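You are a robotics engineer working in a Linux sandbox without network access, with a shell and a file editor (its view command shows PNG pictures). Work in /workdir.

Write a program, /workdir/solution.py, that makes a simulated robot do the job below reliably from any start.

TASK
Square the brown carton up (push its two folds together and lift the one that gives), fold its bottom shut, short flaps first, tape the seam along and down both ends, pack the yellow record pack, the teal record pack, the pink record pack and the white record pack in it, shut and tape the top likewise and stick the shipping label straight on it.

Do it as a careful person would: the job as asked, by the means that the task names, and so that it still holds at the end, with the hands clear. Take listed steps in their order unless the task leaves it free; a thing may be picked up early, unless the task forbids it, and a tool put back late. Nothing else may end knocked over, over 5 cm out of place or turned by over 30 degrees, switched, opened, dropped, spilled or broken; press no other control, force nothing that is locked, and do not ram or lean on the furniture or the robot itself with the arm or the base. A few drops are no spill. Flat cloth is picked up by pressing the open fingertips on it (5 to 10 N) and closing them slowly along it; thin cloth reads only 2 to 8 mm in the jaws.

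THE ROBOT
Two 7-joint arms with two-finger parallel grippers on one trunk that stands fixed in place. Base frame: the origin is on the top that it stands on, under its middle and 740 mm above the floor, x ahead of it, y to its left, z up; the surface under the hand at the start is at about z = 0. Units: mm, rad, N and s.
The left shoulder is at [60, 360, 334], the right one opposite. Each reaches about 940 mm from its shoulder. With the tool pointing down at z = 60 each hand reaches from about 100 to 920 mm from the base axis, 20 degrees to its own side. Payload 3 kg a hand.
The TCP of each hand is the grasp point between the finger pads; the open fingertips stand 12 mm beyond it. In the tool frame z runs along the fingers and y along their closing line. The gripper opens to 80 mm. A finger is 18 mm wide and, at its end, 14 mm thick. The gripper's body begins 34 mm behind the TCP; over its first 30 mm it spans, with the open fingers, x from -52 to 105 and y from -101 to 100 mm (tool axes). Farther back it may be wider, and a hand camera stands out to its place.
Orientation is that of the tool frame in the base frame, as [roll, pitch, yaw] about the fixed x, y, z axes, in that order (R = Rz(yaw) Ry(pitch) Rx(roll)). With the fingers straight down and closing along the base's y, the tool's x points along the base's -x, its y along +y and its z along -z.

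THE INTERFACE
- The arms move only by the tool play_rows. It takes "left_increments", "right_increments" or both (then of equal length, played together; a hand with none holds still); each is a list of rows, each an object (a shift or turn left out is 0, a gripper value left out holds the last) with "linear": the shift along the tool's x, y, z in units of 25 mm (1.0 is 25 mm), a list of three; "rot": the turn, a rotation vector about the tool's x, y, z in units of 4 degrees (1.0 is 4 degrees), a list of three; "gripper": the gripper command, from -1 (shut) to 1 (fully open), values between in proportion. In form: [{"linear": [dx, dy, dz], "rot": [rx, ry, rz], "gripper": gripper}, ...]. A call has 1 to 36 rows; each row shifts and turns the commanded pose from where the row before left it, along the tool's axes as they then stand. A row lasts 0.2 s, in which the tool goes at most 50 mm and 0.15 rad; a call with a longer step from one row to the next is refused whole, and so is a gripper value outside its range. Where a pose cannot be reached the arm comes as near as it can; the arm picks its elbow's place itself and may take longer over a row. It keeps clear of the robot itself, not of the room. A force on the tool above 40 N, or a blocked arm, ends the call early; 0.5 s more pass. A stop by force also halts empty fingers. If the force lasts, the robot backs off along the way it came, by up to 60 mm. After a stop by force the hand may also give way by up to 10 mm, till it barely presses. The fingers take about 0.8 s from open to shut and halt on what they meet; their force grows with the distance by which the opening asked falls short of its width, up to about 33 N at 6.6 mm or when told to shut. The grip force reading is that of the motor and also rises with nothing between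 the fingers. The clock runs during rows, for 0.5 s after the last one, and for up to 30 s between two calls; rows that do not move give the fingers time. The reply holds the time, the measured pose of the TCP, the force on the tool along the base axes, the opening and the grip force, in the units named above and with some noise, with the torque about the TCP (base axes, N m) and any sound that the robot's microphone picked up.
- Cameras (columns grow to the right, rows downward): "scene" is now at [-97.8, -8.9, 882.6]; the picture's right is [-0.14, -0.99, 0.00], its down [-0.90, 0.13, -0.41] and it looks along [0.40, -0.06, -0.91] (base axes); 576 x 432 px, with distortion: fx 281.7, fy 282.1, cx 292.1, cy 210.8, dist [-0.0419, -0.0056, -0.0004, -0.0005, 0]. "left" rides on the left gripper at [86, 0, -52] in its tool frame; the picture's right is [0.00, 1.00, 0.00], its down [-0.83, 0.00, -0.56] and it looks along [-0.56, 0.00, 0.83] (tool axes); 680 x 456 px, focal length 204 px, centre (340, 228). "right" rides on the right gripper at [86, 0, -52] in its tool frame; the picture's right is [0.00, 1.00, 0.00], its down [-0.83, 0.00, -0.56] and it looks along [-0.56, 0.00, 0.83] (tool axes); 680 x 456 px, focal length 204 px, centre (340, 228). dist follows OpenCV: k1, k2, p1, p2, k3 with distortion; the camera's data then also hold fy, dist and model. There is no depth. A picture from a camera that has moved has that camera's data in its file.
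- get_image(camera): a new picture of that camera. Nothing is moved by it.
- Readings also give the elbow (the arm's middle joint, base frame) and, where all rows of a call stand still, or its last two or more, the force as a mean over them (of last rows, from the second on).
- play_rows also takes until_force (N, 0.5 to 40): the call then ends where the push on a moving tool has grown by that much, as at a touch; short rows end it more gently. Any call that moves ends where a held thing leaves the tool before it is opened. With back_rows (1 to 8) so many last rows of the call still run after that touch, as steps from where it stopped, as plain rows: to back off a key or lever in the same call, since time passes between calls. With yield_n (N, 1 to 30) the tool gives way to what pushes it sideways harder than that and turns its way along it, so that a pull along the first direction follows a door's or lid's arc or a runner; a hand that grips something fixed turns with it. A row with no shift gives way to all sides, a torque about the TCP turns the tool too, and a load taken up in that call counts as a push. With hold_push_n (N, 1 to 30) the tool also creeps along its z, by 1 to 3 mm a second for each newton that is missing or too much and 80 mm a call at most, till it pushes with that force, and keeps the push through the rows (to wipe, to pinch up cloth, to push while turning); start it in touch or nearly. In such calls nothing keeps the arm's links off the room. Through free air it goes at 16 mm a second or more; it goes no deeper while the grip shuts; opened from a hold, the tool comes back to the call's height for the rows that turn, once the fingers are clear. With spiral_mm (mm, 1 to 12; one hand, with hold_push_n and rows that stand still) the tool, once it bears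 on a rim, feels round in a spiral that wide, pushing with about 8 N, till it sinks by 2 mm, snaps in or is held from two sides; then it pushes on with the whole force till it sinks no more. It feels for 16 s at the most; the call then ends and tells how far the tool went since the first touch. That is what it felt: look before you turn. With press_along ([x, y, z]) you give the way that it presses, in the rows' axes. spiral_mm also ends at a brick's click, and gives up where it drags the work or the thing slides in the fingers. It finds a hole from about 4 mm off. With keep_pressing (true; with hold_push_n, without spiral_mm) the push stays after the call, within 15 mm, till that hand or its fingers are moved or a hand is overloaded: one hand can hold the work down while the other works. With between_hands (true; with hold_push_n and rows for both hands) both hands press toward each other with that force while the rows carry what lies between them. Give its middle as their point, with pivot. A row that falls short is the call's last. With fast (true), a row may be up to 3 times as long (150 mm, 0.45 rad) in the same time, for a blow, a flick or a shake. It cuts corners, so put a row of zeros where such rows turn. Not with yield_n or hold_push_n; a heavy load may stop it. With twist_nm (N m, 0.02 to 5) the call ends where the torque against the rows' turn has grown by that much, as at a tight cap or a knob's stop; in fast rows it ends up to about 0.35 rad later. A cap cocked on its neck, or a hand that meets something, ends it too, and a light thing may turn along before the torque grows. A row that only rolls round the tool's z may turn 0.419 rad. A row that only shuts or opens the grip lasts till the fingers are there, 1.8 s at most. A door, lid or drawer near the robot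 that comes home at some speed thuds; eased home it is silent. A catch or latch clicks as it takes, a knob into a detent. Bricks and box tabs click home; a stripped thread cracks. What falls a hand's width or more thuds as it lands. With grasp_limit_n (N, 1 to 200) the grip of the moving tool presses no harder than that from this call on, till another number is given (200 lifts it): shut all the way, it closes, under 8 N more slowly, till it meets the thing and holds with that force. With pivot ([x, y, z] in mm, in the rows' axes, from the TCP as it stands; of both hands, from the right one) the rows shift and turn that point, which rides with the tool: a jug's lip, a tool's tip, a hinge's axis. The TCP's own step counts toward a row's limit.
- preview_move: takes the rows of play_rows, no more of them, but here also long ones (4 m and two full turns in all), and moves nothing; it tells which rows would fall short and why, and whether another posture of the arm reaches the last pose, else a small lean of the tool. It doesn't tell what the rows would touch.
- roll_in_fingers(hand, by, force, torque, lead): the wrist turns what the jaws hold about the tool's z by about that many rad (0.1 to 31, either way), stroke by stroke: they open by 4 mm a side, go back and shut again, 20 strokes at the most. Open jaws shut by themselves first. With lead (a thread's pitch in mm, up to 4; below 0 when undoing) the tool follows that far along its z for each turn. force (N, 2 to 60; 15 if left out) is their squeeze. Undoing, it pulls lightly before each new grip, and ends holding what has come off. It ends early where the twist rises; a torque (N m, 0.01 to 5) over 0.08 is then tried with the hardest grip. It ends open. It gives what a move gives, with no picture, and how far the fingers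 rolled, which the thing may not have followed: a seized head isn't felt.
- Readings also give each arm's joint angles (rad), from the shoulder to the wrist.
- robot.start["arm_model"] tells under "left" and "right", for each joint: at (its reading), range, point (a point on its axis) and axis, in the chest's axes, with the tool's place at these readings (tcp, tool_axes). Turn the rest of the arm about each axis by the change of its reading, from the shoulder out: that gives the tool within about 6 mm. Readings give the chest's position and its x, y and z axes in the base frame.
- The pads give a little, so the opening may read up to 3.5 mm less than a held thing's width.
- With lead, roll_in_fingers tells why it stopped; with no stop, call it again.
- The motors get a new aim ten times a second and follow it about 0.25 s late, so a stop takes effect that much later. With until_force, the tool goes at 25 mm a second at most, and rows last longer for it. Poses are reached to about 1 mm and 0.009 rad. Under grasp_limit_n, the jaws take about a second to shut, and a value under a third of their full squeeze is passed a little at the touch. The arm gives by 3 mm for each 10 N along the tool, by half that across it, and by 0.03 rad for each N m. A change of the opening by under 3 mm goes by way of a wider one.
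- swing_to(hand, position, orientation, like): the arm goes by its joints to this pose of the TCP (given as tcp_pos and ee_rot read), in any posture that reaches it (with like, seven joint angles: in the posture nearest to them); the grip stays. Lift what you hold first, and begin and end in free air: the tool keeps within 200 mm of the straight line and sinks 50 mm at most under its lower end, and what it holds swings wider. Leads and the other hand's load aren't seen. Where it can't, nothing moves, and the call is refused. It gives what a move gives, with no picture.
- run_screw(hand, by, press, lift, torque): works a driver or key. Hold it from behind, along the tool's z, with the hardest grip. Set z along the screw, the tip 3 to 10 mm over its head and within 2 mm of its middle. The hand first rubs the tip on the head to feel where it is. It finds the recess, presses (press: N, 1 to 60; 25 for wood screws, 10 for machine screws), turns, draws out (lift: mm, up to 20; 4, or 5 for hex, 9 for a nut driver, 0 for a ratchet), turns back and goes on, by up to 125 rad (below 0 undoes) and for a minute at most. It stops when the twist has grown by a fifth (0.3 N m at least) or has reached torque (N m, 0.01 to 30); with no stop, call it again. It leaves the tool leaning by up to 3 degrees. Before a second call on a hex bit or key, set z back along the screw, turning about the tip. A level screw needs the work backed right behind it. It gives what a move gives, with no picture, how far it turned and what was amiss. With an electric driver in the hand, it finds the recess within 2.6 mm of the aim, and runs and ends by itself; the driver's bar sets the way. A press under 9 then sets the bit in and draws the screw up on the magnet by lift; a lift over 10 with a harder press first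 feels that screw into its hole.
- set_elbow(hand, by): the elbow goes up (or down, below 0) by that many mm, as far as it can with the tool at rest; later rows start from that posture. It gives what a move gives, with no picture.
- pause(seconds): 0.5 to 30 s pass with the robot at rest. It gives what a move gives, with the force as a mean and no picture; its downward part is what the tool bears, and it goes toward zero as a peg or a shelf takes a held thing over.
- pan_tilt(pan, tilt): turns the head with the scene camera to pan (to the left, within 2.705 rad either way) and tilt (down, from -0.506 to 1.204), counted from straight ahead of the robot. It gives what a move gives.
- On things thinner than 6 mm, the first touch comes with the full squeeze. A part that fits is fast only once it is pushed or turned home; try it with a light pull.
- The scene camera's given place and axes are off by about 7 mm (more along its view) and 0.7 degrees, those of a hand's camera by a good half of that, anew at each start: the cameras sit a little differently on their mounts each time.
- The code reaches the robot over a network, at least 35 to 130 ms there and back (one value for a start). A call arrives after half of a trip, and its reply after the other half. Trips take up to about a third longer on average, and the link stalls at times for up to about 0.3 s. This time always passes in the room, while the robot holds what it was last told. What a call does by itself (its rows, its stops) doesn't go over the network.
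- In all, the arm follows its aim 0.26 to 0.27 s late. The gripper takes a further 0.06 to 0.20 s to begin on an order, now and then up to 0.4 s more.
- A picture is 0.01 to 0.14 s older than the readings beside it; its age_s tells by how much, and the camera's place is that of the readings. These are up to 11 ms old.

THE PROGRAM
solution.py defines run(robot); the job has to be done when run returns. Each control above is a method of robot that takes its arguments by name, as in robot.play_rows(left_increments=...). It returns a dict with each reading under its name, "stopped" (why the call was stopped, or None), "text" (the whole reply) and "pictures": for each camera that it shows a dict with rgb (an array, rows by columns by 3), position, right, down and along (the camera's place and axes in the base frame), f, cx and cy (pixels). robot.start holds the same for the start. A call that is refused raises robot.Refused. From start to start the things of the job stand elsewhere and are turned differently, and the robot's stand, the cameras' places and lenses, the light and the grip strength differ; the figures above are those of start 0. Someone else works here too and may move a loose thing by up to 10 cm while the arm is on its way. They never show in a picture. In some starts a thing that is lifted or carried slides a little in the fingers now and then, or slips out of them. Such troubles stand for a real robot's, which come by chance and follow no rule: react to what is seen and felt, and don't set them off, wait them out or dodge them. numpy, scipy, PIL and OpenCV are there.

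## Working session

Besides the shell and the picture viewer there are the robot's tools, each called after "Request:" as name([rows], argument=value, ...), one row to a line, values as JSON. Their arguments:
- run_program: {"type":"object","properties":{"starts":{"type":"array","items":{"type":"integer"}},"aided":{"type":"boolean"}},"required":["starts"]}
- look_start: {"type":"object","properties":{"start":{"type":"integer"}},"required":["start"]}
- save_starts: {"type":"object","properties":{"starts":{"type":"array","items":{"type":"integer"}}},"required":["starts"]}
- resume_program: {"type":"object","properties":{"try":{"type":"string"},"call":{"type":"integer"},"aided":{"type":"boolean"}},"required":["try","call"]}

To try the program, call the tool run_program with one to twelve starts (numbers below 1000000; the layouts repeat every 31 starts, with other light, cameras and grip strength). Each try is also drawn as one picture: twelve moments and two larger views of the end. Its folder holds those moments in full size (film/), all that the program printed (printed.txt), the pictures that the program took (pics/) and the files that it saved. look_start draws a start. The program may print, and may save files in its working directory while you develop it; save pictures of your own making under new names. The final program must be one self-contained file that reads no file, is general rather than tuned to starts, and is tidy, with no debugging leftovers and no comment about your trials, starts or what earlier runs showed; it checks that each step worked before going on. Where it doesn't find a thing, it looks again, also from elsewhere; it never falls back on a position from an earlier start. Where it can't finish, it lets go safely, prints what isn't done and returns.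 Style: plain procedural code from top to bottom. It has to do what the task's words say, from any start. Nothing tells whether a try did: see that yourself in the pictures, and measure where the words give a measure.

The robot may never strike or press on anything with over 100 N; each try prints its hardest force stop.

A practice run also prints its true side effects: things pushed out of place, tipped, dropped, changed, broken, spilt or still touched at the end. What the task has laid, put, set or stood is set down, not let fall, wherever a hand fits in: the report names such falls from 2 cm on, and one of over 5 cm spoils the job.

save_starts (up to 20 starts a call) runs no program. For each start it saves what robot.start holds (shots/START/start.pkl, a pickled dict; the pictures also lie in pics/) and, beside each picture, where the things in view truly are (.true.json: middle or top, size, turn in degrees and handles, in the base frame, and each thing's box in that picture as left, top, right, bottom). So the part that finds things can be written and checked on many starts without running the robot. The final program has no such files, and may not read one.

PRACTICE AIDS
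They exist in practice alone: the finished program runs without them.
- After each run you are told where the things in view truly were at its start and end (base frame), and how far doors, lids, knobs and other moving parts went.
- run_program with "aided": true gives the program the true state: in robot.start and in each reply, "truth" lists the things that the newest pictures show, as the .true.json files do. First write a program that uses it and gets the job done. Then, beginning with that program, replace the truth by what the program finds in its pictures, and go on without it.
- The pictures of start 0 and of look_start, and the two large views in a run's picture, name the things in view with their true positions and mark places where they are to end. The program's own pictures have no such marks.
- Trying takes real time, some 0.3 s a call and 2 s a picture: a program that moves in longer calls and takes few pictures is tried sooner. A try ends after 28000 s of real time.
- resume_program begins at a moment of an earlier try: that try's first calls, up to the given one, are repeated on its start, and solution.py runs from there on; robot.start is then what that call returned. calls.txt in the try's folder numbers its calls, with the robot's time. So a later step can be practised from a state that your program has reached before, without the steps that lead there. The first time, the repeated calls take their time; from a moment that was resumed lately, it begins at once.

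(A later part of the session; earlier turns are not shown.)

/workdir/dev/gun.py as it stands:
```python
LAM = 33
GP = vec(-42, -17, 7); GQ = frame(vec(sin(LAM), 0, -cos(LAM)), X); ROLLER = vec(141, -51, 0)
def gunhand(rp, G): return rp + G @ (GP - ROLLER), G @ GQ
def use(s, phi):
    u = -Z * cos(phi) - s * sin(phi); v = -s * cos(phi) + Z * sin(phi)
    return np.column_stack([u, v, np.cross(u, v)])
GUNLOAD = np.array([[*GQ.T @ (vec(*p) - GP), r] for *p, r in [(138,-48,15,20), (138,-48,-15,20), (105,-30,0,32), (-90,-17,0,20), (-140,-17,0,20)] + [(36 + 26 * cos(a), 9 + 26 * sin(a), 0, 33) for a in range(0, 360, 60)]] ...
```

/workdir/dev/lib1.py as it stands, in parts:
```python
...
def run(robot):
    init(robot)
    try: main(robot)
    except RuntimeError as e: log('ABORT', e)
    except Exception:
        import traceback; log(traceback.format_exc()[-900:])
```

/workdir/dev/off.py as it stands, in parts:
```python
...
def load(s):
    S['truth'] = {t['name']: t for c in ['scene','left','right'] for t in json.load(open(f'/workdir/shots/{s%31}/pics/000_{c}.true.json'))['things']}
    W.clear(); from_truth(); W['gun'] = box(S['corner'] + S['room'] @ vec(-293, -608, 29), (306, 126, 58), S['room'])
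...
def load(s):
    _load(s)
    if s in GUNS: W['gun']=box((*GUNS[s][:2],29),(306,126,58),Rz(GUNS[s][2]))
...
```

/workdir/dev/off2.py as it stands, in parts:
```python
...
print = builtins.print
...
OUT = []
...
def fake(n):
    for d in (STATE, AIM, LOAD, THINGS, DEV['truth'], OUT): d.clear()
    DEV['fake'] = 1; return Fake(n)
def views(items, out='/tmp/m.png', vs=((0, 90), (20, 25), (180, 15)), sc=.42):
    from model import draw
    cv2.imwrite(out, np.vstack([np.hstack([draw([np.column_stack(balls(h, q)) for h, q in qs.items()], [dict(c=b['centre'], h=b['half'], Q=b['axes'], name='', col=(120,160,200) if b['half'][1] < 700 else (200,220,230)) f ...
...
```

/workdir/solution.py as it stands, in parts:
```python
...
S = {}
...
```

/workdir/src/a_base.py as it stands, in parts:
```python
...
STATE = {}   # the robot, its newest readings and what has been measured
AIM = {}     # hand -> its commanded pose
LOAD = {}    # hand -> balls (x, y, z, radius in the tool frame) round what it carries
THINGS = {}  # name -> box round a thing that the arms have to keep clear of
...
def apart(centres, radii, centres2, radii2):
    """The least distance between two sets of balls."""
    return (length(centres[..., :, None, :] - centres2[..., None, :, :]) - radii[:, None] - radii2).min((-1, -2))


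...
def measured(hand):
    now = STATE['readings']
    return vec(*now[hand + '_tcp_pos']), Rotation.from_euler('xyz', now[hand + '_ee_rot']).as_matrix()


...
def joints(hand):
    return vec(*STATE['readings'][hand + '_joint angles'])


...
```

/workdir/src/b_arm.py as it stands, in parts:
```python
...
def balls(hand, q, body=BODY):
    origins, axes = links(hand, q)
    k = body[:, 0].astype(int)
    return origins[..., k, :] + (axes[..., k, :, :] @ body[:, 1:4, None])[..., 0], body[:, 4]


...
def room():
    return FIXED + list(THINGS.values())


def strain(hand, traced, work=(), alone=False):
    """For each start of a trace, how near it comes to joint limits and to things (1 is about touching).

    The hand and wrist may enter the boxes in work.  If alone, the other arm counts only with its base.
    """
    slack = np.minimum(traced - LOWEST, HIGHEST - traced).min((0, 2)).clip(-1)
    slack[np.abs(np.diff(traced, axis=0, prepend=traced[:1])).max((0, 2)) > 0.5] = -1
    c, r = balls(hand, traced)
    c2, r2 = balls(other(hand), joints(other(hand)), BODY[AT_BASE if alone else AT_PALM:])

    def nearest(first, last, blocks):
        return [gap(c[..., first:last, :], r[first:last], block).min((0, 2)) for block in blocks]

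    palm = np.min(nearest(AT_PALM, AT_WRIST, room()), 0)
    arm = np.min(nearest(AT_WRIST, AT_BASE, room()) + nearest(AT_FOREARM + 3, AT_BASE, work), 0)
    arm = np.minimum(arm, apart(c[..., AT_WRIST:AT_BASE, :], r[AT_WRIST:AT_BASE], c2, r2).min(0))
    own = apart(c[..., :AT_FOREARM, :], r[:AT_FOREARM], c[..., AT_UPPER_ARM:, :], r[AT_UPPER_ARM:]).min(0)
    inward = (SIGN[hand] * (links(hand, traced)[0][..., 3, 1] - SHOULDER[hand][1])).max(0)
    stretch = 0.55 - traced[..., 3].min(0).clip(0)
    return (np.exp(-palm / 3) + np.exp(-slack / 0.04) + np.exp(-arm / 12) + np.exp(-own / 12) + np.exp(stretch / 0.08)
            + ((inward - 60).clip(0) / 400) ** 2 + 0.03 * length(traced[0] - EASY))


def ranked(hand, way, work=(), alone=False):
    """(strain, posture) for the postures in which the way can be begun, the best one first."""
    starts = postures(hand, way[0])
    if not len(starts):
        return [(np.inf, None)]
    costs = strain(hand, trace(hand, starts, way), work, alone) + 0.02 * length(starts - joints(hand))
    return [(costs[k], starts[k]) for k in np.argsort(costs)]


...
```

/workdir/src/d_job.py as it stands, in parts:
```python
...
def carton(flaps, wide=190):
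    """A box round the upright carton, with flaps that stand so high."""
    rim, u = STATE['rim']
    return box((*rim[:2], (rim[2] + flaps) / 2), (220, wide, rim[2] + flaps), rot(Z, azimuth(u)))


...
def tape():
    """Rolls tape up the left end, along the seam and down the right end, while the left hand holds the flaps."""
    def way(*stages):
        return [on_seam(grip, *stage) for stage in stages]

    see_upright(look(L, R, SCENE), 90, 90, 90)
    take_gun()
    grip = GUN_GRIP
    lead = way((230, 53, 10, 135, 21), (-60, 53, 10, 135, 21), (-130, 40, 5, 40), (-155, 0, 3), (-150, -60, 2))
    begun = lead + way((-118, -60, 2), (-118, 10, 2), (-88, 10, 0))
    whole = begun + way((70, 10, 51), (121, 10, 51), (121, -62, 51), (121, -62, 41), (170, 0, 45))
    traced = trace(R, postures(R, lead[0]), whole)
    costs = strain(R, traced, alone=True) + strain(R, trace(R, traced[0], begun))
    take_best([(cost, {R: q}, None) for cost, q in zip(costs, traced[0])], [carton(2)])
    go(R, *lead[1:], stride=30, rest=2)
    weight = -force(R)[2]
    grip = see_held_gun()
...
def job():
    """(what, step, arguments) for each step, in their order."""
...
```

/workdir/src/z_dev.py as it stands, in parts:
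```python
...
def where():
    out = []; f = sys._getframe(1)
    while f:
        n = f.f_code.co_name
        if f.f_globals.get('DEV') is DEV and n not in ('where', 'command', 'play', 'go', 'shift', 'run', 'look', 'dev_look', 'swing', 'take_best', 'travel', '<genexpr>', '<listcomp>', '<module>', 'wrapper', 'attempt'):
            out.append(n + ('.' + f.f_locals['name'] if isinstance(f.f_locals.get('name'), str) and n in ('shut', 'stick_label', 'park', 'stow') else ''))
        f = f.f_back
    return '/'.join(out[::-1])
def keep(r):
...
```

```bash
cd /workdir; cat src/c_truth.py src/z_dev.py dev/off2.py; cat dev/res.sh dev/vis.py dev/mont.py
```

```text
def look(*cameras):
    return [dev_look(c) for c in cameras]
def tr(n): return DEV['truth'][n]
def t_box(n, size): return box(tr(n)['centre'], size, rot(Z, tr(n)['yaw']))
def near_(a, b): return length(a[0] - b[0]) < 25 and a[1] @ b[1] > cos(10)
def see_start():
    t = tr('leaflet'); c = vec(*t['centre']); Q = rot(Z, t['yaw'])
    THINGS['leaflet'] = box(c, (420, 6, 320), Q @ rot(X, -35)); THINGS['wall'] = box(c + Q @ vec(0, 150, 300), (2000, 100, 1500), Q)
    STATE['corner'], STATE['table'] = c + Q @ vec(-210, -96.5, -c[2]), rot(Z, t['yaw'] + 90)
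    for n in PACKS: THINGS[n] = t_box(n + ' record pack', (184, 32, 184))
    see_label(0)
def see_table(p): see_gun(0); see_flat(0)
def see_pack(n, p):
    old = THINGS[n]; b = t_box(n + ' record pack', (184, 32, 184))
    if tr(n + ' record pack')['tilt'] > 10: raise Trouble('fallen')
    if b['axes'][:, 0] @ old['axes'][:, 0] < 0: b['axes'] = rot(Z, 180) @ b['axes']
    THINGS[n] = b
    return near_((b['centre'], b['axes'][:, 0]), (old['centre'], old['axes'][:, 0]))
def see_gun(p):
    b = t_box('red tape gun', (306, 126, 58)); old = THINGS.get('gun', b); THINGS['gun'] = b; b['half'] = vec(153, 63, 15)
    return near_((b['centre'], b['axes'][:, 0]), (old['centre'], old['axes'][:, 0]))
def put(k, new):
    old = STATE.get(k, new); STATE[k] = new; return near_(old, new)
def see_label(p):
    t = tr('shipping label'); c = vec(*t['centre']); Q = rot(Z, t['yaw'])
    THINGS['feeder'] = box(c + Q @ vec(0, 26, -37.5), (120, 118, 75), Q)
    return put('label', (c, -Q @ Y))
def see_flat(p):
    if DEV.get('fake') and 'flat' in STATE: return True
    t = tr('brown carton inside'); u = rot(Z, t['yaw']) @ X
    r = put('flat', (vec(*t['top'][:2], 0) + 96.5 * np.cross(Z, u) - 105 * u, u)); log('    flat', STATE['flat'][0], t['yaw']); return r
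def see_lying(p):
    if DEV.get('fake'): return True
    t = tr('brown carton'); u = rot(Z, t['yaw']) @ X; th = 180 - tr('brown carton back wall')['now']; log('    lying', t['centre'], t['yaw'], th)
    if th < 65: raise Trouble('not square')
    return put('lying', (vec(*t['centre'][:2], 94) + 90 * cos(th) * u, u))
def see_upright(p, *flaps):
    if DEV.get('fake'): return True
    t = tr('brown carton inside'); u = rot(Z, t['yaw']) @ X; u = u * np.sign(-u[1]); log('    upright', t['top'], round(azimuth(u)))
    return put('rim', (vec(*t['top'][:2], STATE['rim'][0][2]), u))
def in_hand(n):
    p, Q = measured(R); t = tr(n); return (vec(*t['centre']) - p) @ Q, t['tilt'], n in DEV['fresh']
def see_held_pack(n):
    look(R)
    if not DEV.get('fake'): log('    held', n, *in_hand(n + ' record pack'))
    return PACK_GRIP
def see_held_gun():
    look(R)
    if not DEV.get('fake'): h = in_hand('red tape gun'); log('    held gun', h[0] + GUN_GRIP[0] @ GUN_GRIP[1], *h[1:])
    return GUN_GRIP
def see_laid_label(p):
    t = tr('shipping label'); log('    label', vec(*t['centre']) - STATE['rim'][0], t['yaw'], t['tilt'], t['foot_top_z'], 'shipping label' in DEV['fresh'])




import sys, pickle, traceback, time
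np.set_printoptions(precision=1, suppress=True, linewidth=200)
DEV = dict(n=0, truth={}, fresh={}, was={})
def log(*a):
    with open('log.txt', 'a') as f: print(*a, file=f)
def where():
    out = []; f = sys._getframe(1)
    while f:
        n = f.f_code.co_name
        if f.f_globals.get('DEV') is DEV and n not in ('where', 'command', 'play', 'go', 'shift', 'run', 'look', 'dev_look', 'swing', 'take_best', 'travel', '<genexpr>', '<listcomp>', '<module>', 'wrapper', 'attempt'):
            out.append(n + ('.' + f.f_locals['name'] if isinstance(f.f_locals.get('name'), str) and n in ('shut', 'stick_label', 'park', 'stow') else ''))
        f = f.f_back
    return '/'.join(out[::-1])
def keep(r):
    DEV['n'] += 1; DEV['fresh'] = {t['name']: t for t in r.get('truth', [])}; DEV['truth'].update(DEV['fresh']); out = []
    for n, t in sorted(DEV['fresh'].items()):
        if 'now' in t:
            if abs(t['now'] - DEV['was'].get(n, 0)) > 2.5: DEV['was'][n] = t['now']; out.append('%s=%.0f' % (''.join(w[0] for w in n.split()[2:]).replace('tf', 'T').replace('bf', 'B'), t['now']))
        elif n in ('brown carton inside', 'leaflet', 'label feeder') or n.split()[0] in THINGS or n.split()[-1] in THINGS:
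            c = vec(*t.get('centre', t.get('top')), 2 * t['yaw'])
            if np.abs(c - DEV['was'].setdefault(n, c)).max() > 3: DEV['was'][n] = c; out.append('%s(%d,%d,%d y%d)' % ('box' if 'carton' in n else n.split()[0].upper(), *c[:3], t['yaw']))
    return ' '.join(out)
def dev_look(c):
    r = STATE['robot'].get_image(camera=c); s = keep(r); pic = r['pictures'][c]
    if s: log('#%d look' % DEV['n'], s)
    if pic and DEV['truth']: pickle.dump(dict(cam=c, tag=where(), pic=dict(pic, rgb=cv2.imencode('.png', pic['rgb'])[1]), truth=DEV['fresh'], known=DEV['truth'], things=THINGS, state={k: v for k, v in STATE.items() if k not in ('robot', 'readings')}, r={k: v for k, v in STATE['readings'].items() if k not in ('pictures', 'truth')}), open('rec_%03d.pkl' % DEV['n'], 'wb'))
    return pic
KNOWN = ['stops so far', 'stopped', 'text', 'time_s', 'chest position', 'chest axes', 'head pan, tilt', 'truth', 'pictures'] + [h + k for h in (L, R) for k in ('_tcp_pos', '_ee_rot', '_ft_force', '_wrist_torque', '_width', '_grasp_force', '_joint angles', '_elbow', '_mean force')]
_command = command
def command(name, **a):
    try: return _command(name, **a)
    except STATE['robot'].Refused as e: log('  REFUSED', where(), e); a = None; raise
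    finally:
        if a:
            r = STATE['readings']; s = keep(r)
            hs = [h for h in (L, R) if h + '_increments' in a]
            extra = {k[:70]: str(r[k])[:40] for k in r if k not in KNOWN and 'allow' not in k and not k.startswith('stopped')}
            stop = r['stopped'] and ('touch' if "row's line" in r['stopped'] else 'STOP ' + r['stopped'][:110])
            if name == 'swing_to' and np.abs(joints(a['hand']) - a['like']).max() > .25: extra['MISSED'] = (joints(a['hand']) - a['like']).round(1).tolist()
            if hs or extra or stop or s:
                log('#%d %d %s' % (DEV['n'], r['time_s'], where()), *['%s(%.0f,%.0f,%.0f) F(%d,%d,%d) w%.0f' % (h[0], *measured(h)[0], *force(h).round(), width(h)) for h in hs], s, stop or '', extra or '')
_take_best = take_best
def take_best(options, work):
    c = min(o[0] for o in options)
    if c > .5: log('  COST %.2f' % c, where())
    return _take_best(options, work)
_run = run
def print(*a, file=None, _p=print):
    _p(*a, file=file)
    if not file: log('PRINT', *a)
def run(robot):
    keep(robot.start); DEV['n'] = 0
    try: _run(robot)
    except Exception: log(traceback.format_exc()[-900:])
    look(L, R, SCENE); log('END cpu %.0f' % time.process_time())
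import json, sys, builtins
sys.path.insert(0, '/workdir/dev')
for _f in ('a_base', 'b_arm', 'c_truth', 'd_job', 'z_dev'): exec(compile(open('/workdir/src/%s.py' % _f).read(), '/workdir/src/%s.py' % _f, 'exec'))
print = builtins.print
GUNS = {0:(154,-582,10),1:(142,-627,-3),2:(222,-617,6),3:(198,-688,13),4:(216,-628,12),5:(165,-617,-7),6:(148,-583,-19),7:(108,-598,-2),8:(167,-594,7),9:(142,-557,-1),10:(163,-579,14),11:(175,-669,0),25:(158,-598,-2),12:(204,-643,-2),13:(226,-593,0),14:(145,-534,9),15:(138,-606,-20),16:(251,-610,1),17:(150,-646,-8),18:(153,-514,-2),19:(149,-540,-6)}
OUT = []
def log(*a):
    if 'COST' in str(a[0]) and float(a[0].split()[1]) > .8: OUT.append('%s:c%s' % (a[1], a[0].split()[1]))
    elif 'Traceback' in str(a[0]) or 'Error' in str(a[0]): print(*a)
class Fake:
    class Refused(Exception): pass
    def __init__(s, n):
        r = pickle.load(open(f'/workdir/shots/{n%31}/start.pkl', 'rb')); s.q = {h: np.array(r[h + '_joint angles']) for h in (L, R)}; s.w = {L: 80., R: 80.}; s.t = 0; s.worst = {}
        s.start = s.reply()
        s.start['truth'] = [t for c in ['scene','left','right'] for t in json.load(open(f'/workdir/shots/{n%31}/pics/000_{c}.true.json'))['things']]
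        g = GUNS.get(n, GUNS[25]); s.start['truth'].append(dict(name='red tape gun', centre=[*g[:2], 29], yaw=g[2]))
    def reply(s, stopped=None):
        r = dict(time_s=s.t, stopped=stopped, heard='rip, snap'); w = where()
        for h in (L, R):
            p, Q = tool(h, s.q[h]); wd = s.w[h] or (30 if 'take_pack' in w else 22 if 'take_gun' in w else 0)
            fz = 5 if 'label' in w else 9.5 if h == L else (0 if 'tape' in w and p[2] < STATE['rim'][0][2] + 150 else 5)
            r.update({h + '_tcp_pos': p, h + '_ee_rot': Rotation.from_matrix(Q).as_euler('xyz'), h + '_ft_force': [0, -8 * SIGN[h], fz], h + '_width': wd, h + '_joint angles': s.q[h]})
        return r
    def check(s):
        body = BODY.copy(); B = {}; v = {}
        for h in (L, R):
            body[:6, 2] = BODY[:6, 2] - np.sign(BODY[:6, 2]) * (40 - s.w[h] / 2); B[h] = c, r = balls(h, s.q[h], body)
            v['lim' + h[0]] = np.minimum(s.q[h] - LOWEST, HIGHEST - s.q[h]).min() * 200; v['own' + h[0]] = apart(c[:30], r[:30], c[-10:], r[-10:])
            for n, b in [*zip(('post', 'foot', 'bracket', 'table'), FIXED), *THINGS.items()]: v[h[0] + '-' + n] = gap(c[6:-4], r[6:-4], b).min()
        v['arms'] = apart(*B[L], *B[R])
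        if R in LOAD:
            ld = LOAD[R]; p, Q = tool(R, s.q[R]); c = p + ld[:, :3] @ Q.T
            for n, b in [('post', FIXED[0]), *THINGS.items()]: v['load-' + n] = gap(c, ld[:, 3], b).min() + 12
            if 'label' not in where(): v['load-L'] = apart(c, ld[:, 3], *B[L]) + 8
        w = where().split('/')[0]
        for k in v:
            if v[k] < s.worst.get((w, k), (7,))[0]: s.worst[w, k] = v[k], dict(s.q), room()
    def play_rows(s, **kw):
        hs = [h for h in (L, R) if h + '_increments' in kw]; P = {h: tool(h, s.q[h]) for h in hs}; n = len(kw[hs[0] + '_increments'])
        for k in range(n if 'until_force' not in kw else int(n * (.5 if len(hs) == 2 else .65))):
            for h in hs:
                row = kw[h + '_increments'][k]; p, Q = P[h]
                new = p + Q @ vec(*row['linear']) * 25, Q @ Rotation.from_rotvec(np.radians(vec(*row['rot']) * 4)).as_matrix()
                s.q[h] = trace(h, s.q[h], [P[h], new])[-1, 0]; P[h] = new
                if 'gripper' in row: s.w[h] = 40 * row['gripper'] + 40
            s.t += .2
            if k % 3 == 0: s.check()
        s.t += .6; s.check(); return s.reply("row's line" if 'until_force' in kw else None)
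    def swing_to(s, hand, position, orientation, like):
        for q in np.linspace(s.q[hand], like, 7)[1:]: s.q[hand] = q; s.check()
        s.t += 2.5; return s.reply()
    def set_elbow(s, hand, by):
        qs = postures(hand, tool(hand, s.q[hand]))
        for _ in range(60):
            near = qs[np.abs(qs - s.q[hand]).max(1) < .3]
            if len(near): s.q[hand] = near[np.argmax(links(hand, near)[0][:, 3, 2])]
        s.t += 3; s.check(); return s.reply()
    def get_image(s, camera): return {'pictures': {camera: None}}
def fake(n):
    for d in (STATE, AIM, LOAD, THINGS, DEV['truth'], OUT): d.clear()
    DEV['fake'] = 1; return Fake(n)
def views(items, out='/tmp/m.png', vs=((0, 90), (20, 25), (180, 15)), sc=.42):
    from model import draw
    cv2.imwrite(out, np.vstack([np.hstack([draw([np.column_stack(balls(h, q)) for h, q in qs.items()], [dict(c=b['centre'], h=b['half'], Q=b['axes'], name='', col=(120,160,200) if b['half'][1] < 700 else (200,220,230)) for b in boxes if b['half'][2] < 400], az, el, c=(250, -50, 250), sc=sc, size=(500, 380)) for az, el in vs]) for qs, boxes in items]))
if __name__ == '__main__' and sys.argv[0].endswith('off2.py'):
    for n in map(int, sys.argv[1:]):
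        f = fake(n); t = time.time(); run(f)
        print(n, 't%d cpu%d' % (f.t, time.time() - t), *OUT, '|', *['%s:%s=%d' % (*k, v[0]) for k, v in f.worst.items()], flush=True)
#!/bin/bash
# res.sh N cols scale : log of the last run and a montage of its last N pictures
cd $(/workdir/dev/last.sh); pwd; date +%T; cat log.txt; tail -1 calls.txt
python3 /workdir/dev/mont.py /tmp/m.png ${2:-3} ${3:-0.7} $(ls pics/*.png | sort -V | tail -n ${1:-3})
import json, numpy as np, cv2
def load(f):
    c = json.load(open(f.replace('.png', '.json')))
    for k in ('position','right','down','along'): c[k] = np.array(c[k])
    c['rgb'] = cv2.imread(f)[:, :, ::-1].copy(); return c
def project(c, P):
    d = np.asarray(P, float) - c['position']
    z = d @ c['along']; x = d @ c['right'] / z; y = d @ c['down'] / z
    if 'dist' in c:
        k1,k2,p1,p2,k3 = c['dist']; r2 = x*x+y*y; g = 1+k1*r2+k2*r2**2+k3*r2**3
        x, y = x*g+2*p1*x*y+p2*(r2+2*x*x), y*g+p1*(r2+2*y*y)+2*p2*x*y
    return np.stack([c['cx']+c['f']*x, c['cy']+c.get('fy',c['f'])*y], -1), z
def ortho(c, O, U, V, ur, vr, sc=2, grid=20):
    u = np.arange(ur[0], ur[1], 1/sc); v = np.arange(vr[1], vr[0], -1/sc)
    P = np.array(O,float) + u[None,:,None]*np.array(U,float) + v[:,None,None]*np.array(V,float)
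    px, z = project(c, P); px[z<=0] = -10
    im = cv2.remap(c['rgb'], px[...,0].astype('f'), px[...,1].astype('f'), cv2.INTER_CUBIC)[:,:,::-1].copy()
    if grid:
        o = im.copy()
        for a in range(int(np.ceil(ur[0]/grid))*grid, ur[1], grid):
            x = int((a-ur[0])*sc); cv2.line(o,(x,0),(x,im.shape[0]),(255,255,0),1)
        for a in range(int(np.ceil(vr[0]/grid))*grid, vr[1], grid):
            y = int((vr[1]-a)*sc); cv2.line(o,(0,y),(im.shape[1],y),(255,255,0),1)
        im = cv2.addWeighted(im,.75,o,.25,0)
        for a in range(int(np.ceil(ur[0]/grid))*grid, ur[1], grid): cv2.putText(im,str(a),(int((a-ur[0])*sc)+1,10),0,.35,(0,255,255))
        for a in range(int(np.ceil(vr[0]/grid))*grid, vr[1], grid): cv2.putText(im,str(a),(0,int((vr[1]-a)*sc)-1),0,.35,(0,255,255))
    return im
import sys,glob
from PIL import Image, ImageDraw
# usage: mont.py out cols scale files...
out,cols,sc=sys.argv[1],int(sys.argv[2]),float(sys.argv[3]); fs=sys.argv[4:]
ims=[Image.open(f).convert('RGB') for f in fs]
W=int(max(i.width for i in ims)*sc);H=int(max(i.height for i in ims)*sc)
im=Image.new('RGB',(W*cols,H*((len(fs)+cols-1)//cols)))
for k,(f,i) in enumerate(zip(fs,ims)):
    i=i.resize((int(i.width*sc),int(i.height*sc)),Image.LANCZOS); ImageDraw.Draw(i).text((3,3),f.split('/')[-1],fill=(255,255,0))
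    im.paste(i,(W*(k%cols),H*(k//cols)))
im.save(out)
```

```bash
cd /workdir/dev; export OMP_NUM_THREADS=1; cat > /tmp/d1.py <<'E'
import sys; sys.argv=['x']
exec(open('/workdir/dev/off2.py').read())
import inspect
src = open('/workdir/src/b_arm.py').read()
a = src.index('def strain'); b = src.index('def ranked')
s2 = src[a:b].replace('def strain','def parts'); s2 = s2[:s2.index('    return (np.exp')] + '    return dict(palm=palm, slack=slack*100, arm=arm, own=own, stretch=stretch*100, inward=inward)\n'
exec(s2)
_strain = strain
LAST=[]
def strain(*a, **k):
    c = _strain(*a, **k)
    if where().startswith('tape') and 'hop' not in where(): LAST.append((c, parts(*a, **k), a))
    return c
f = fake(25); run(f)
tot = LAST[0][0]+LAST[1][0]
for k in np.argsort(tot)[:5]:
    print(tot[k], LAST[0][2][1][0,k], [{n: round(v[k]) for n, v in L_[1].items()} for L_ in LAST])
k=np.argmin(tot); tr_=LAST[1][2][1][:,k]
d=apart(*balls(R,tr_),*balls(L,joints(L))); print(d); print(joints(L))
views([({L:joints(L),R:tr_[np.argmin(d)]}, room()+[carton(2)])])
E
python3 /tmp/d1.py; grep -n "def tape" -A60 s4.py s5.py gun.py | head -120
```

```text
Stopped at taping the bottom: no posture of the arms reaches there.
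Not done: taping the bottom; turning the carton over; opening the top; packing the yellow pack; packing the teal pack; packing the pink pack; packing the white pack; folding the top shut; taping the top; sticking the label on
5.173348441677554 [-0.9  1.2  2.1  1.7 -0.3  2.2 -1.9] [{'palm': 24, 'slack': 38, 'arm': 61, 'own': 178, 'stretch': 6, 'inward': 218}, {'palm': 24, 'slack': 38, 'arm': 19, 'own': 293, 'stretch': 6, 'inward': 218}]
6.599739701878869 [ 0.6 -0.1 -0.2  1.7  0.3  2.1 -2.9] [{'palm': 36, 'slack': 7, 'arm': 79, 'own': 234, 'stretch': 7, 'inward': 215}, {'palm': 36, 'slack': 37, 'arm': 0, 'own': 317, 'stretch': 7, 'inward': 215}]
38.05084993731635 [ 1.3 -0.2 -0.9  1.7  0.2  2.1 -2.7] [{'palm': 33, 'slack': 10, 'arm': 74, 'own': 227, 'stretch': 22, 'inward': 221}, {'palm': 33, 'slack': 22, 'arm': -20, 'own': 303, 'stretch': 22, 'inward': 221}]
44.62517689509773 [ 0.8 -0.2 -0.4  1.7  0.3  2.1 -2.8] [{'palm': 35, 'slack': 11, 'arm': 76, 'own': 225, 'stretch': 23, 'inward': 221}, {'palm': 35, 'slack': 21, 'arm': -22, 'own': 303, 'stretch': 23, 'inward': 221}]
289.1875191910575 [ 1.  -0.2 -0.6  1.7  0.2  2.1 -2.8] [{'palm': 35, 'slack': 5, 'arm': 73, 'own': 213, 'stretch': 39, 'inward': 225}, {'palm': 35, 'slack': 5, 'arm': -32, 'own': 289, 'stretch': 39, 'inward': 225}]
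[133.7 118.6 105.1  94.3  86.9  83.3  83.8  82.5  72.1  65.5  63.5  66.2  73.3  64.7  55.1  49.5  34.9  19.2  34.8  40.3  50.5  58.1  63.5  60.6  51.6  51.7  41.2  26.   17.2]
[ 0.2 -0.5  0.8  2.5 -0.1  1.1  1.8]
s4.py:21:def tape_start(rim, u):
s4.py-22-    lead = [passing(rim, u, 230), passing(rim, u, -60), on_seam(rim + 40 * np.cross(Z, u), u, -130, 40, 5), on_seam(rim, u, -155, 0, 3), on_seam(rim, u, -150, -60, 2)]
s4.py-23-    stroke = [on_seam(rim, u, *k) for k in ((-118, -60, 2), (-118, 10, 2), (-88, 10, 0))]
s4.py-24-    onward = [on_seam(rim, u, *k) for k in ((70, 10, 51), (121, 10, 51), (121, -62, 51), (121, -62, 41), (170, 0, 45))]
s4.py-25-    T = trace(R, postures(R, lead[0]), lead + stroke + onward); n = len(dense(lead + stroke))
s4.py-26-    cost = rate(R, T) + rate(R, T[:n], mate=joints(L)); k = np.argmin(cost); log('   stroke', cost[k], S['rated'][2][k], T[0, k])
s4.py-27-    travel(R, T[0, k], [carton(rim, u, 2)]); play({R: lead[1:]}, v=30); show('lead'); snap()
s4.py-28-    def at(*k, v=4): go(R, *on_seam(rim, u, *k), v=v, rest=2); show(k)
s4.py-29-    at(-122, -60, 2); at(-110, -60, 2, v=2); at(-110, -3, 2)
s4.py-30-    play({R: [on_seam(rim, u, *k, 2) for k in ((-110, 5), (-107, 10), (-97, 10))]}, v=3, rest=2); show('corner')
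s4.py-31-    at(-88, 9, 0)
s4.py:32:def tape_along(rim, u):
s4.py-33-    def at(*ks, v=4): play({R: [on_seam(rim, u, *k) for k in ks]}, v=v, rest=2); show(ks[-1])
s4.py-34-    play({L: [across(rim, u, 90, 12), beside(rim, u, 12)]}, v=10); show('free'); go(L, *beside(rim, u, -4), v=3, rest=2); show('held'); snap()
s4.py-35-    at((-20, 8, 22), v=10); at((70, 7, 51), (105, 7, 51), v=10)
s4.py-36-    at((113, 7, 51), (122, 5, 51), (126, -2, 51), (124, -10, 51), (116, -12, 51), (116, -62, 51)); at((116, -62, 41), v=3)
s4.py-37-    at((135, -60, 45), (170, 0, 45), v=15)
s4.py:38:def tape():
s4.py-39-    rim, u = see_upright('scene'); log(rim, azimuth(u))
s4.py-40-    W['carton'] = carton(rim, u, 2); take_gun(); del W['carton']; S['gun'] = 1
s4.py-41-    tape_start(rim, u); tape_along(rim, u)
s4.py-42-    go(L, *beside(rim - 60 * u, u, 70))
s4.py-43-    W['carton'] = carton(rim, u, 2); travel(L, REST[L]); snap('scene'); return_gun(); del W['carton']; S['gun'] = 0
```

View /tmp/m.png

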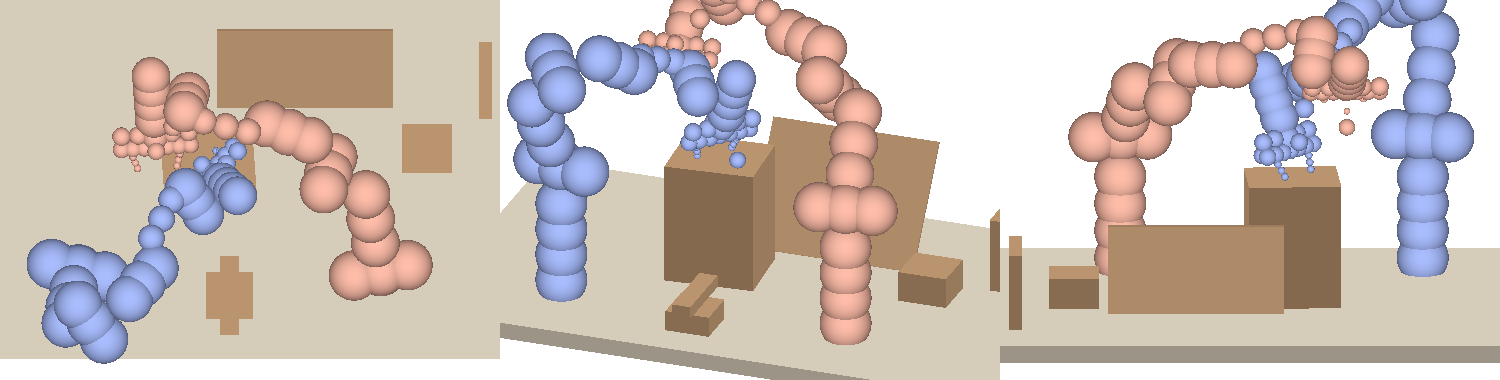

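```bash
cd /workdir/dev; grep -n "def rate" -A22 lib2.py; sed -n 1,20p s4.py; cat gun.py | head -40; cat >> /tmp/d1.py <<'E'
np.set_printoptions(precision=2)
print(tr_)
E
OMP_NUM_THREADS=1 python3 /tmp/d1.py | tail -30
```

```text
67:def rate(h, T, boxes=(), mate=None):
68-    lim = np.minimum(T - LO, HI - T).min((0, 2)); c, r = balls(h, T)
69-    lim = np.where(np.abs(np.diff(T, axis=0, prepend=T[:1])).max((0, 2)) < .5, lim, -1)
70-    env = np.min([gap(c[..., k:-4, :], r[k:-4], b).min((0, 2)) for k, some in ((NH, room()), (NW + 3, boxes)) for b in some], 0)
71-    own = apart(c[..., :NW, :], r[:NW], c[..., -10:, :], r[-10:]).min(0)
72-    c2, r2 = balls(other(h), np.zeros(7) if mate is None else mate); k = -4 if mate is None else NF
73-    env = np.minimum(env, apart(c[..., NH:-4, :], r[NH:-4], c2[k:], r2[k:]).min(0))
74-    inward = (SG[h] * (chain(h, T)[0][..., 3, 1] - SH[h][1])).max(0)
75-    hand = min((gap(c[:, np.argmax(lim), NF:NH], r[NF:NH], b).min(), b['name']) for b in room())
76-    S['rated'] = hand, lim, env, own, inward
77-    return np.exp(-hand[0] / 3) + np.exp(-np.maximum(lim, -1) / .04) + np.exp(-env / 12) + np.exp(-own / 12) + np.exp((.55 - T[..., 3].min(0).clip(0)) / .08) + (np.maximum(inward - 60, 0) / 400) ** 2
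78-def choose(h, way, boxes=(), near=None, say=True, mate=None):
79-    qs = ik(h, *way[0], n=230, margin=.02); keep = []
80-    for q in qs:
81-        if all(np.abs(q - k).max() > .12 for k in keep): keep.append(q)
82-    if not keep: return np.inf, None
83-    T = trace(h, np.array(keep), way)
84-    cost = rate(h, T, boxes, mate) + .03 * np.linalg.norm(T[0] - vec(0, 0, 0, 2.3, 0, 1.2, -.8), axis=1) + .02 * np.linalg.norm(T[0] - joints(h), axis=1)
85-    k = np.argmin(cost); hand, lim, env, own, inward = S['rated']
86-    if say: log('   choose', h, 'cost %.2f' % cost[k], 'hand %.0f %s' % hand, 'lim %.2f env %.0f own %.0f in %.0f' % (lim[k], env[k], own[k], inward[k]), ' '.join('%.1f' % a for a in T[0, k]), '->', ' '.join('%.1f' % a for a in T[-1, k]))
87-    return cost[k], T[:, k]
88-def other(h): return L if h == R else R
89-def clearance(h, q, boxes):
def gun_rest():
    b = W['gun']; return b['c'] + b['Q'] @ ROLLER, b['Q']
def take_gun():
    p, G = gun_rest(); S['gun rest'] = p, G; S['gun box'] = W.pop('gun')
    way = hop(R, [gunhand(p + k * Z, G) for k in (70, 0, 100)], mate=joints(L)); settle(R); look(R); go(R, grip=50)
    go(R, *way[1], v=15); go(R, grip=0); show('gun', (R,), True)
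    go(R, *way[2], v=25); S['load'] = {R: GUNLOAD}; look(R)
def return_gun():
    p, G = S['gun rest']
    way = hop(R, [gunhand(p + k * Z, G) for k in (90, 0, 70)], mate=joints(L)); settle(R)
    go(R, *gunhand(p + 8 * Z, G), v=15); shift(R, -12 * Z, v=1, until_force=2.5); show('gun down', (R,))
    go(R, grip=50); go(R, *way[2], v=20); S['load'] = {}; W['gun'] = S['gun box']
def on_seam(rim, s, along, height, phi): return gunhand(rim + along * s + (height + 2) * Z, use(s, phi))
def tq(h=R): return np.array(S['r'][h + '_wrist_torque']) * 1000
def gun_box():
    p, Q = measured(R); G = Q @ GQ.T
    return box(p - G @ GP, (306, 126, 58), G)
def passing(rim, u, along):
    far = np.cross(Z, u)
    return gunhand(rim + along * u + 135 * far + 55 * Z, rot(u, 21) @ use(u, 10))
LAM = 33
GP = vec(-42, -17, 7); GQ = frame(vec(sin(LAM), 0, -cos(LAM)), X); ROLLER = vec(141, -51, 0)
def gunhand(rp, G): return rp + G @ (GP - ROLLER), G @ GQ
def use(s, phi):
    u = -Z * cos(phi) - s * sin(phi); v = -s * cos(phi) + Z * sin(phi)
    return np.column_stack([u, v, np.cross(u, v)])
GUNLOAD = np.array([[*GQ.T @ (vec(*p) - GP), r] for *p, r in [(138,-48,15,20), (138,-48,-15,20), (105,-30,0,32), (-90,-17,0,20), (-140,-17,0,20)] + [(36 + 26 * cos(a), 9 + 26 * sin(a), 0, 33) for a in range(0, 360, 60)]])
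[ 0.2 -0.5  0.8  2.5 -0.1  1.1  1.8]
[[-0.88  1.17  2.12  1.71 -0.33  2.16 -1.9 ]
 [-0.83  1.14  2.1   1.69 -0.32  2.13 -1.89]
 [-0.78  1.12  2.07  1.67 -0.32  2.1  -1.88]
 [-0.72  1.1   2.05  1.65 -0.32  2.07 -1.87]
 [-0.67  1.08  2.02  1.62 -0.32  2.05 -1.86]
 [-0.61  1.05  1.99  1.58 -0.32  2.03 -1.85]
 [-0.54  1.03  1.96  1.54 -0.32  2.01 -1.85]
 [-0.47  1.01  1.92  1.49 -0.32  1.99 -1.84]
 [-0.4   1.    1.88  1.44 -0.32  1.98 -1.83]
 [-0.32  0.98  1.84  1.38 -0.33  1.98 -1.83]
 [-0.23  0.97  1.8   1.31 -0.33  1.97 -1.83]
 [-0.13  0.97  1.75  1.23 -0.34  1.98 -1.82]
 [-0.03  0.96  1.7   1.13 -0.36  1.99 -1.82]
 [ 0.09  0.99  1.65  1.   -0.31  2.04 -1.78]
 [ 0.22  1.03  1.6   0.85 -0.27  2.1  -1.72]
 [ 0.41  1.08  1.55  0.6  -0.24  2.2  -1.68]
 [ 0.47  1.02  1.19  0.55  0.12  2.18 -1.7 ]
 [ 0.56  1.04  1.18  0.49  0.08  2.2  -1.69]
 [ 0.48  0.99  1.17  0.69  0.13  2.09 -1.72]
 [ 0.45  0.97  1.17  0.79  0.13  2.02 -1.72]
 [ 0.4   0.96  1.17  0.9   0.13  1.96 -1.75]
 [ 0.37  0.95  1.17  0.98  0.13  1.92 -1.78]
 [ 0.34  0.95  1.16  1.04  0.12  1.88 -1.81]
 [ 0.27  0.91  1.18  1.14  0.14  1.85 -1.83]
 [ 0.2   0.88  1.2   1.23  0.16  1.84 -1.85]
 [ 0.22  0.87  1.21  1.17  0.17  1.88 -1.82]
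 [ 0.25  0.87  1.21  1.09  0.18  1.93 -1.78]
 [ 0.28  0.88  1.21  1.01  0.18  1.98 -1.74]
 [ 0.19  0.83  1.23  1.12  0.21  1.98 -1.75]]
```

```bash
cd /workdir/dev; export OMP_NUM_THREADS=1; sed -i 's/(-130, 40, 5, 40), (-155, 0, 3), (-150, -60, 2))/(-122, 38, 7, 40), (-142, 5, 5), (-140, -60, 2))/' ../src/d_job.py; time (python3 off2.py 25 0 1 2 3 4 5 6 7 8 9 10 11 > /tmp/o1.txt & python3 off2.py 12 13 14 15 16 17 18 19 20 21 22 23 24 > /tmp/o2.txt; wait); cat /tmp/o1.txt /tmp/o2.txt | grep -v "^Not done" | cut -c1-330
```

```text
25 t856 cpu56 | square:l-table=6 stand_up:l-table=6 tape:r-gun=5
0 t856 cpu57 tape:c0.81 stow.yellow/take_pack/hop:c0.93 tape:c0.86 | tape:r-gun=5 tape:r-wall=3 tape:limr=-20
1 t807 cpu55 tape:c0.92 stow.yellow/take_pack/hop:c1.40 tape:c2.28 | square:l-table=6 stand_up:l-table=6 tape:r-gun=5 stow.yellow:r-wall=-8 stow.yellow:r-post=4 stow.teal:r-wall=-2 stow.white:r-wall=-14 tape:r-wall=0 tape:limr=-20
Stopped at standing the pink pack aside: there is no free place for the pink pack.
2 t36 cpu1 |
3 t834 cpu56 stow.yellow/take_pack/hop:c1.55 | square:l-table=6 stand_up:l-table=6 tape:r-gun=5 stow.yellow:r-post=0 stow.teal:r-wall=1 stow.pink:r-wall=-6 stick_label:arms=-12
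4 t830 cpu54 | survey:r-wall=1 square:l-table=6 stand_up:l-table=6 tape:r-gun=5
5 t833 cpu54 stow.yellow/take_pack/hop:c1.99 | square:l-table=6 stand_up:l-table=6 tape:r-gun=5 stow.yellow:r-post=3 stow.white:r-wall=3 stick_label:arms=-4
6 t850 cpu48 | survey:r-wall=1 tape:r-gun=5 stow.pink:r-wall=-2
Stopped at packing the yellow pack: no posture of the arms reaches there.
7 t443 cpu20 stand_up/carry/hop_both:c1.64 stow.yellow/take_pack/hop:c6.66 | square:l-table=6 stand_up:l-table=6 stand_up:r-leaflet=0 tape:r-gun=5
Stopped at packing the yellow pack: no posture of the arms reaches there.
8 t440 cpu24 stow.yellow/take_pack/hop:c5.55 | square:l-table=6 tape:r-gun=5
9 t848 cpu45 stow.yellow/take_pack/hop:c0.89 | survey:l-wall=2 square:l-table=6 stand_up:l-table=6 tape:r-gun=5 stow.white:r-wall=-14
10 t849 cpu50 stow.yellow/take_pack/hop:c1.02 | tape:r-gun=5
11 t824 cpu43 tape:c0.92 tape:c2.32 | square:l-table=6 stand_up:l-table=6 tape:r-gun=5 stow.pink:r-wall=-1 stow.white:r-wall=2 tape:r-wall=0 tape:limr=-20 stick_label:arms=-11
12 t851 cpu58 stow.yellow/take_pack/hop:c3.28 | survey:l-wall=-1 survey:r-wall=-20 square:l-table=6 stand_up:l-table=6 tape:r-gun=5 stow.yellow:r-post=-6 stick_label:arms=-21
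Stopped at standing the yellow pack aside: there is no free place for the yellow pack.
13 t78 cpu3 | park.teal:arms=0
Stopped at packing the yellow pack: no posture of the arms reaches there.
14 t439 cpu27 tape/take_gun/hop:c0.89 stow.yellow/take_pack/hop:c4.60 | square:l-table=6 stand_up:l-table=6 tape:r-gun=5 tape:limr=5
15 t848 cpu53 | square:l-table=6 stand_up:l-table=6 tape:r-gun=5
16 t857 cpu58 stow.yellow/take_pack/hop:c1.22 | square:l-table=6 stand_up:l-table=6 tape:r-gun=5 stick_label:l-wall=-5 stick_label:l-leaflet=-23 stick_label:arms=-61
17 t861 cpu56 | square:l-table=6 stand_up:l-table=6 tape:r-gun=5 stow.white:r-wall=4
Stopped at packing the yellow pack: no posture of the arms reaches there.
18 t447 cpu27 tape/take_gun/hop:c1.08 tape/put_gun_back/hop:c0.95 stow.yellow/take_pack/hop:c6.17 | square:l-table=6 tape:ownr=4 tape:r-gun=5 turn_over:ownr=4
19 t860 cpu58 | square:l-table=6 stand_up:l-table=6 tape:r-gun=5 stow.white:r-wall=3
Stopped at packing the yellow pack: no posture of the arms reaches there.
20 t449 cpu27 stow.yellow/take_pack/hop:c8.79 | survey:l-wall=0 square:l-table=6 stand_up:l-table=6 tape:r-gun=5
21 t855 cpu41 | square:l-table=6 stand_up:l-table=6 tape:r-gun=5 stow.white:r-wall=-1
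Stopped at packing the yellow pack: no posture of the arms reaches there.
22 t445 cpu23 stow.yellow/take_pack/hop:c10.03 | square:l-table=6 stand_up:l-table=6 tape:r-gun=5
Stopped at sticking the label on: no posture of the arms reaches there.
23 t777 cpu48 | square:l-table=6 stand_up:l-table=6 tape:r-gun=5 stow.pink:r-wall=0 stow.white:r-wall=5
Stopped at packing the yellow pack: no posture of the arms reaches there.
24 t440 cpu22 stow.yellow/take_pack/hop:c6.19 | square:l-table=6 stand_up:l-table=6 tape:r-gun=5 turn_over:r-feeder=4 splay:r-feeder=4
real	9m30.296s
user	16m39.681s
sys	0m32.874s
```

```bash
cd /workdir/dev; export OMP_NUM_THREADS=1; python3 - <<'E'
s=open('off2.py').read()
s=s[:s.index("if __name__ ==")]
s+='''
import os
os.makedirs('/tmp/snap', exist_ok=True)
_src = open('/workdir/src/b_arm.py').read(); _s = _src[_src.index('def strain'):_src.index('def ranked')].replace('def strain', 'def parts')
exec(_s[:_s.index('    return (np.exp')] + '    return dict(palm=palm, slack=slack*100, arm=arm, own=own, stretch=stretch*100, inward=inward)\\n')
def restore(n, a):
    f = fake(n); keep(f.start); STATE.update(robot=f, readings=f.start); AIM.update({h: measured(h) for h in (L, R)})
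    if a:
        ds = pickle.load(open(f'/tmp/snap/{n}_{a}.pkl', 'rb')); f.q, f.w = ds[4:]
        for d, v in zip((STATE, AIM, LOAD, THINGS), ds): d.update(v)
    return f
def part(n, a=0, b=99):
    f = restore(n, a)
    for k, (what, step, args) in list(enumerate(job()))[a:b + 1]:
        try: step(*args)
        except Trouble as e: OUT.append('STOP %d %s' % (k, e)); break
        pickle.dump([{k: v for k, v in STATE.items() if k != 'robot'}, AIM, LOAD, THINGS, f.q, f.w], open(f'/tmp/snap/{n}_{k+1}.pkl', 'wb'))
    return f
HUSH = {'l-table': 4, 'r-gun': 3}
if __name__ == '__main__' and sys.argv[0].endswith('off2.py'):
    a, b = map(int, sys.argv[1].split('-'))
    for n in map(int, sys.argv[2:]):
        t = time.time()
        try: f = part(n, a, b)
        except FileNotFoundError: continue
        w = ['%s:%s=%d' % (*k, v[0]) for k, v in f.worst.items() if v[0] < HUSH.get(k[1], 99)]
        if w or OUT: print(n, 't%d cpu%d' % (f.t, time.time() - t), *OUT, '|', *w, flush=True)
'''
open('off2.py','w').write(s)
E
cat > all.sh <<'E'
#!/bin/bash
# all.sh a-b [starts]: offline check of job steps a..b (0 survey,1-4 park,5 drag,6 square,7 stand,8 shut,9 tape,10 turn,11 splay,12-15 stow,16 shut,17 tape,18 label)
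cd /workdir/dev; export OMP_NUM_THREADS=1; r=$1; shift; S=(${@:-$(seq 0 25)}); h=$((${#S[@]}/2))
python3 off2.py $r ${S[@]:0:$h} > /tmp/o1.txt 2>&1 & python3 off2.py $r ${S[@]:$h} > /tmp/o2.txt 2>&1; wait; cat /tmp/o1.txt /tmp/o2.txt | cut -c1-260
E
cat > mk.sh <<'E'
#!/bin/bash
# mk.sh truth|see|final [extra file]
cd /workdir/src
case $1 in truth) cat a_base.py b_arm.py c_truth.py d_job.py z_dev.py $2;; see) cat a_base.py b_arm.py c_see.py d_job.py z_dev.py $2;; final) cat a_base.py b_arm.py c_see.py d_job.py;; esac > ../solution.py
python3 -m py_compile ../solution.py && wc -l ../solution.py
E
chmod +x all.sh mk.sh; ./mk.sh truth; (./all.sh 0-18 > /tmp/all0.txt 2>&1 &)
```

```text
1336 ../solution.py
```

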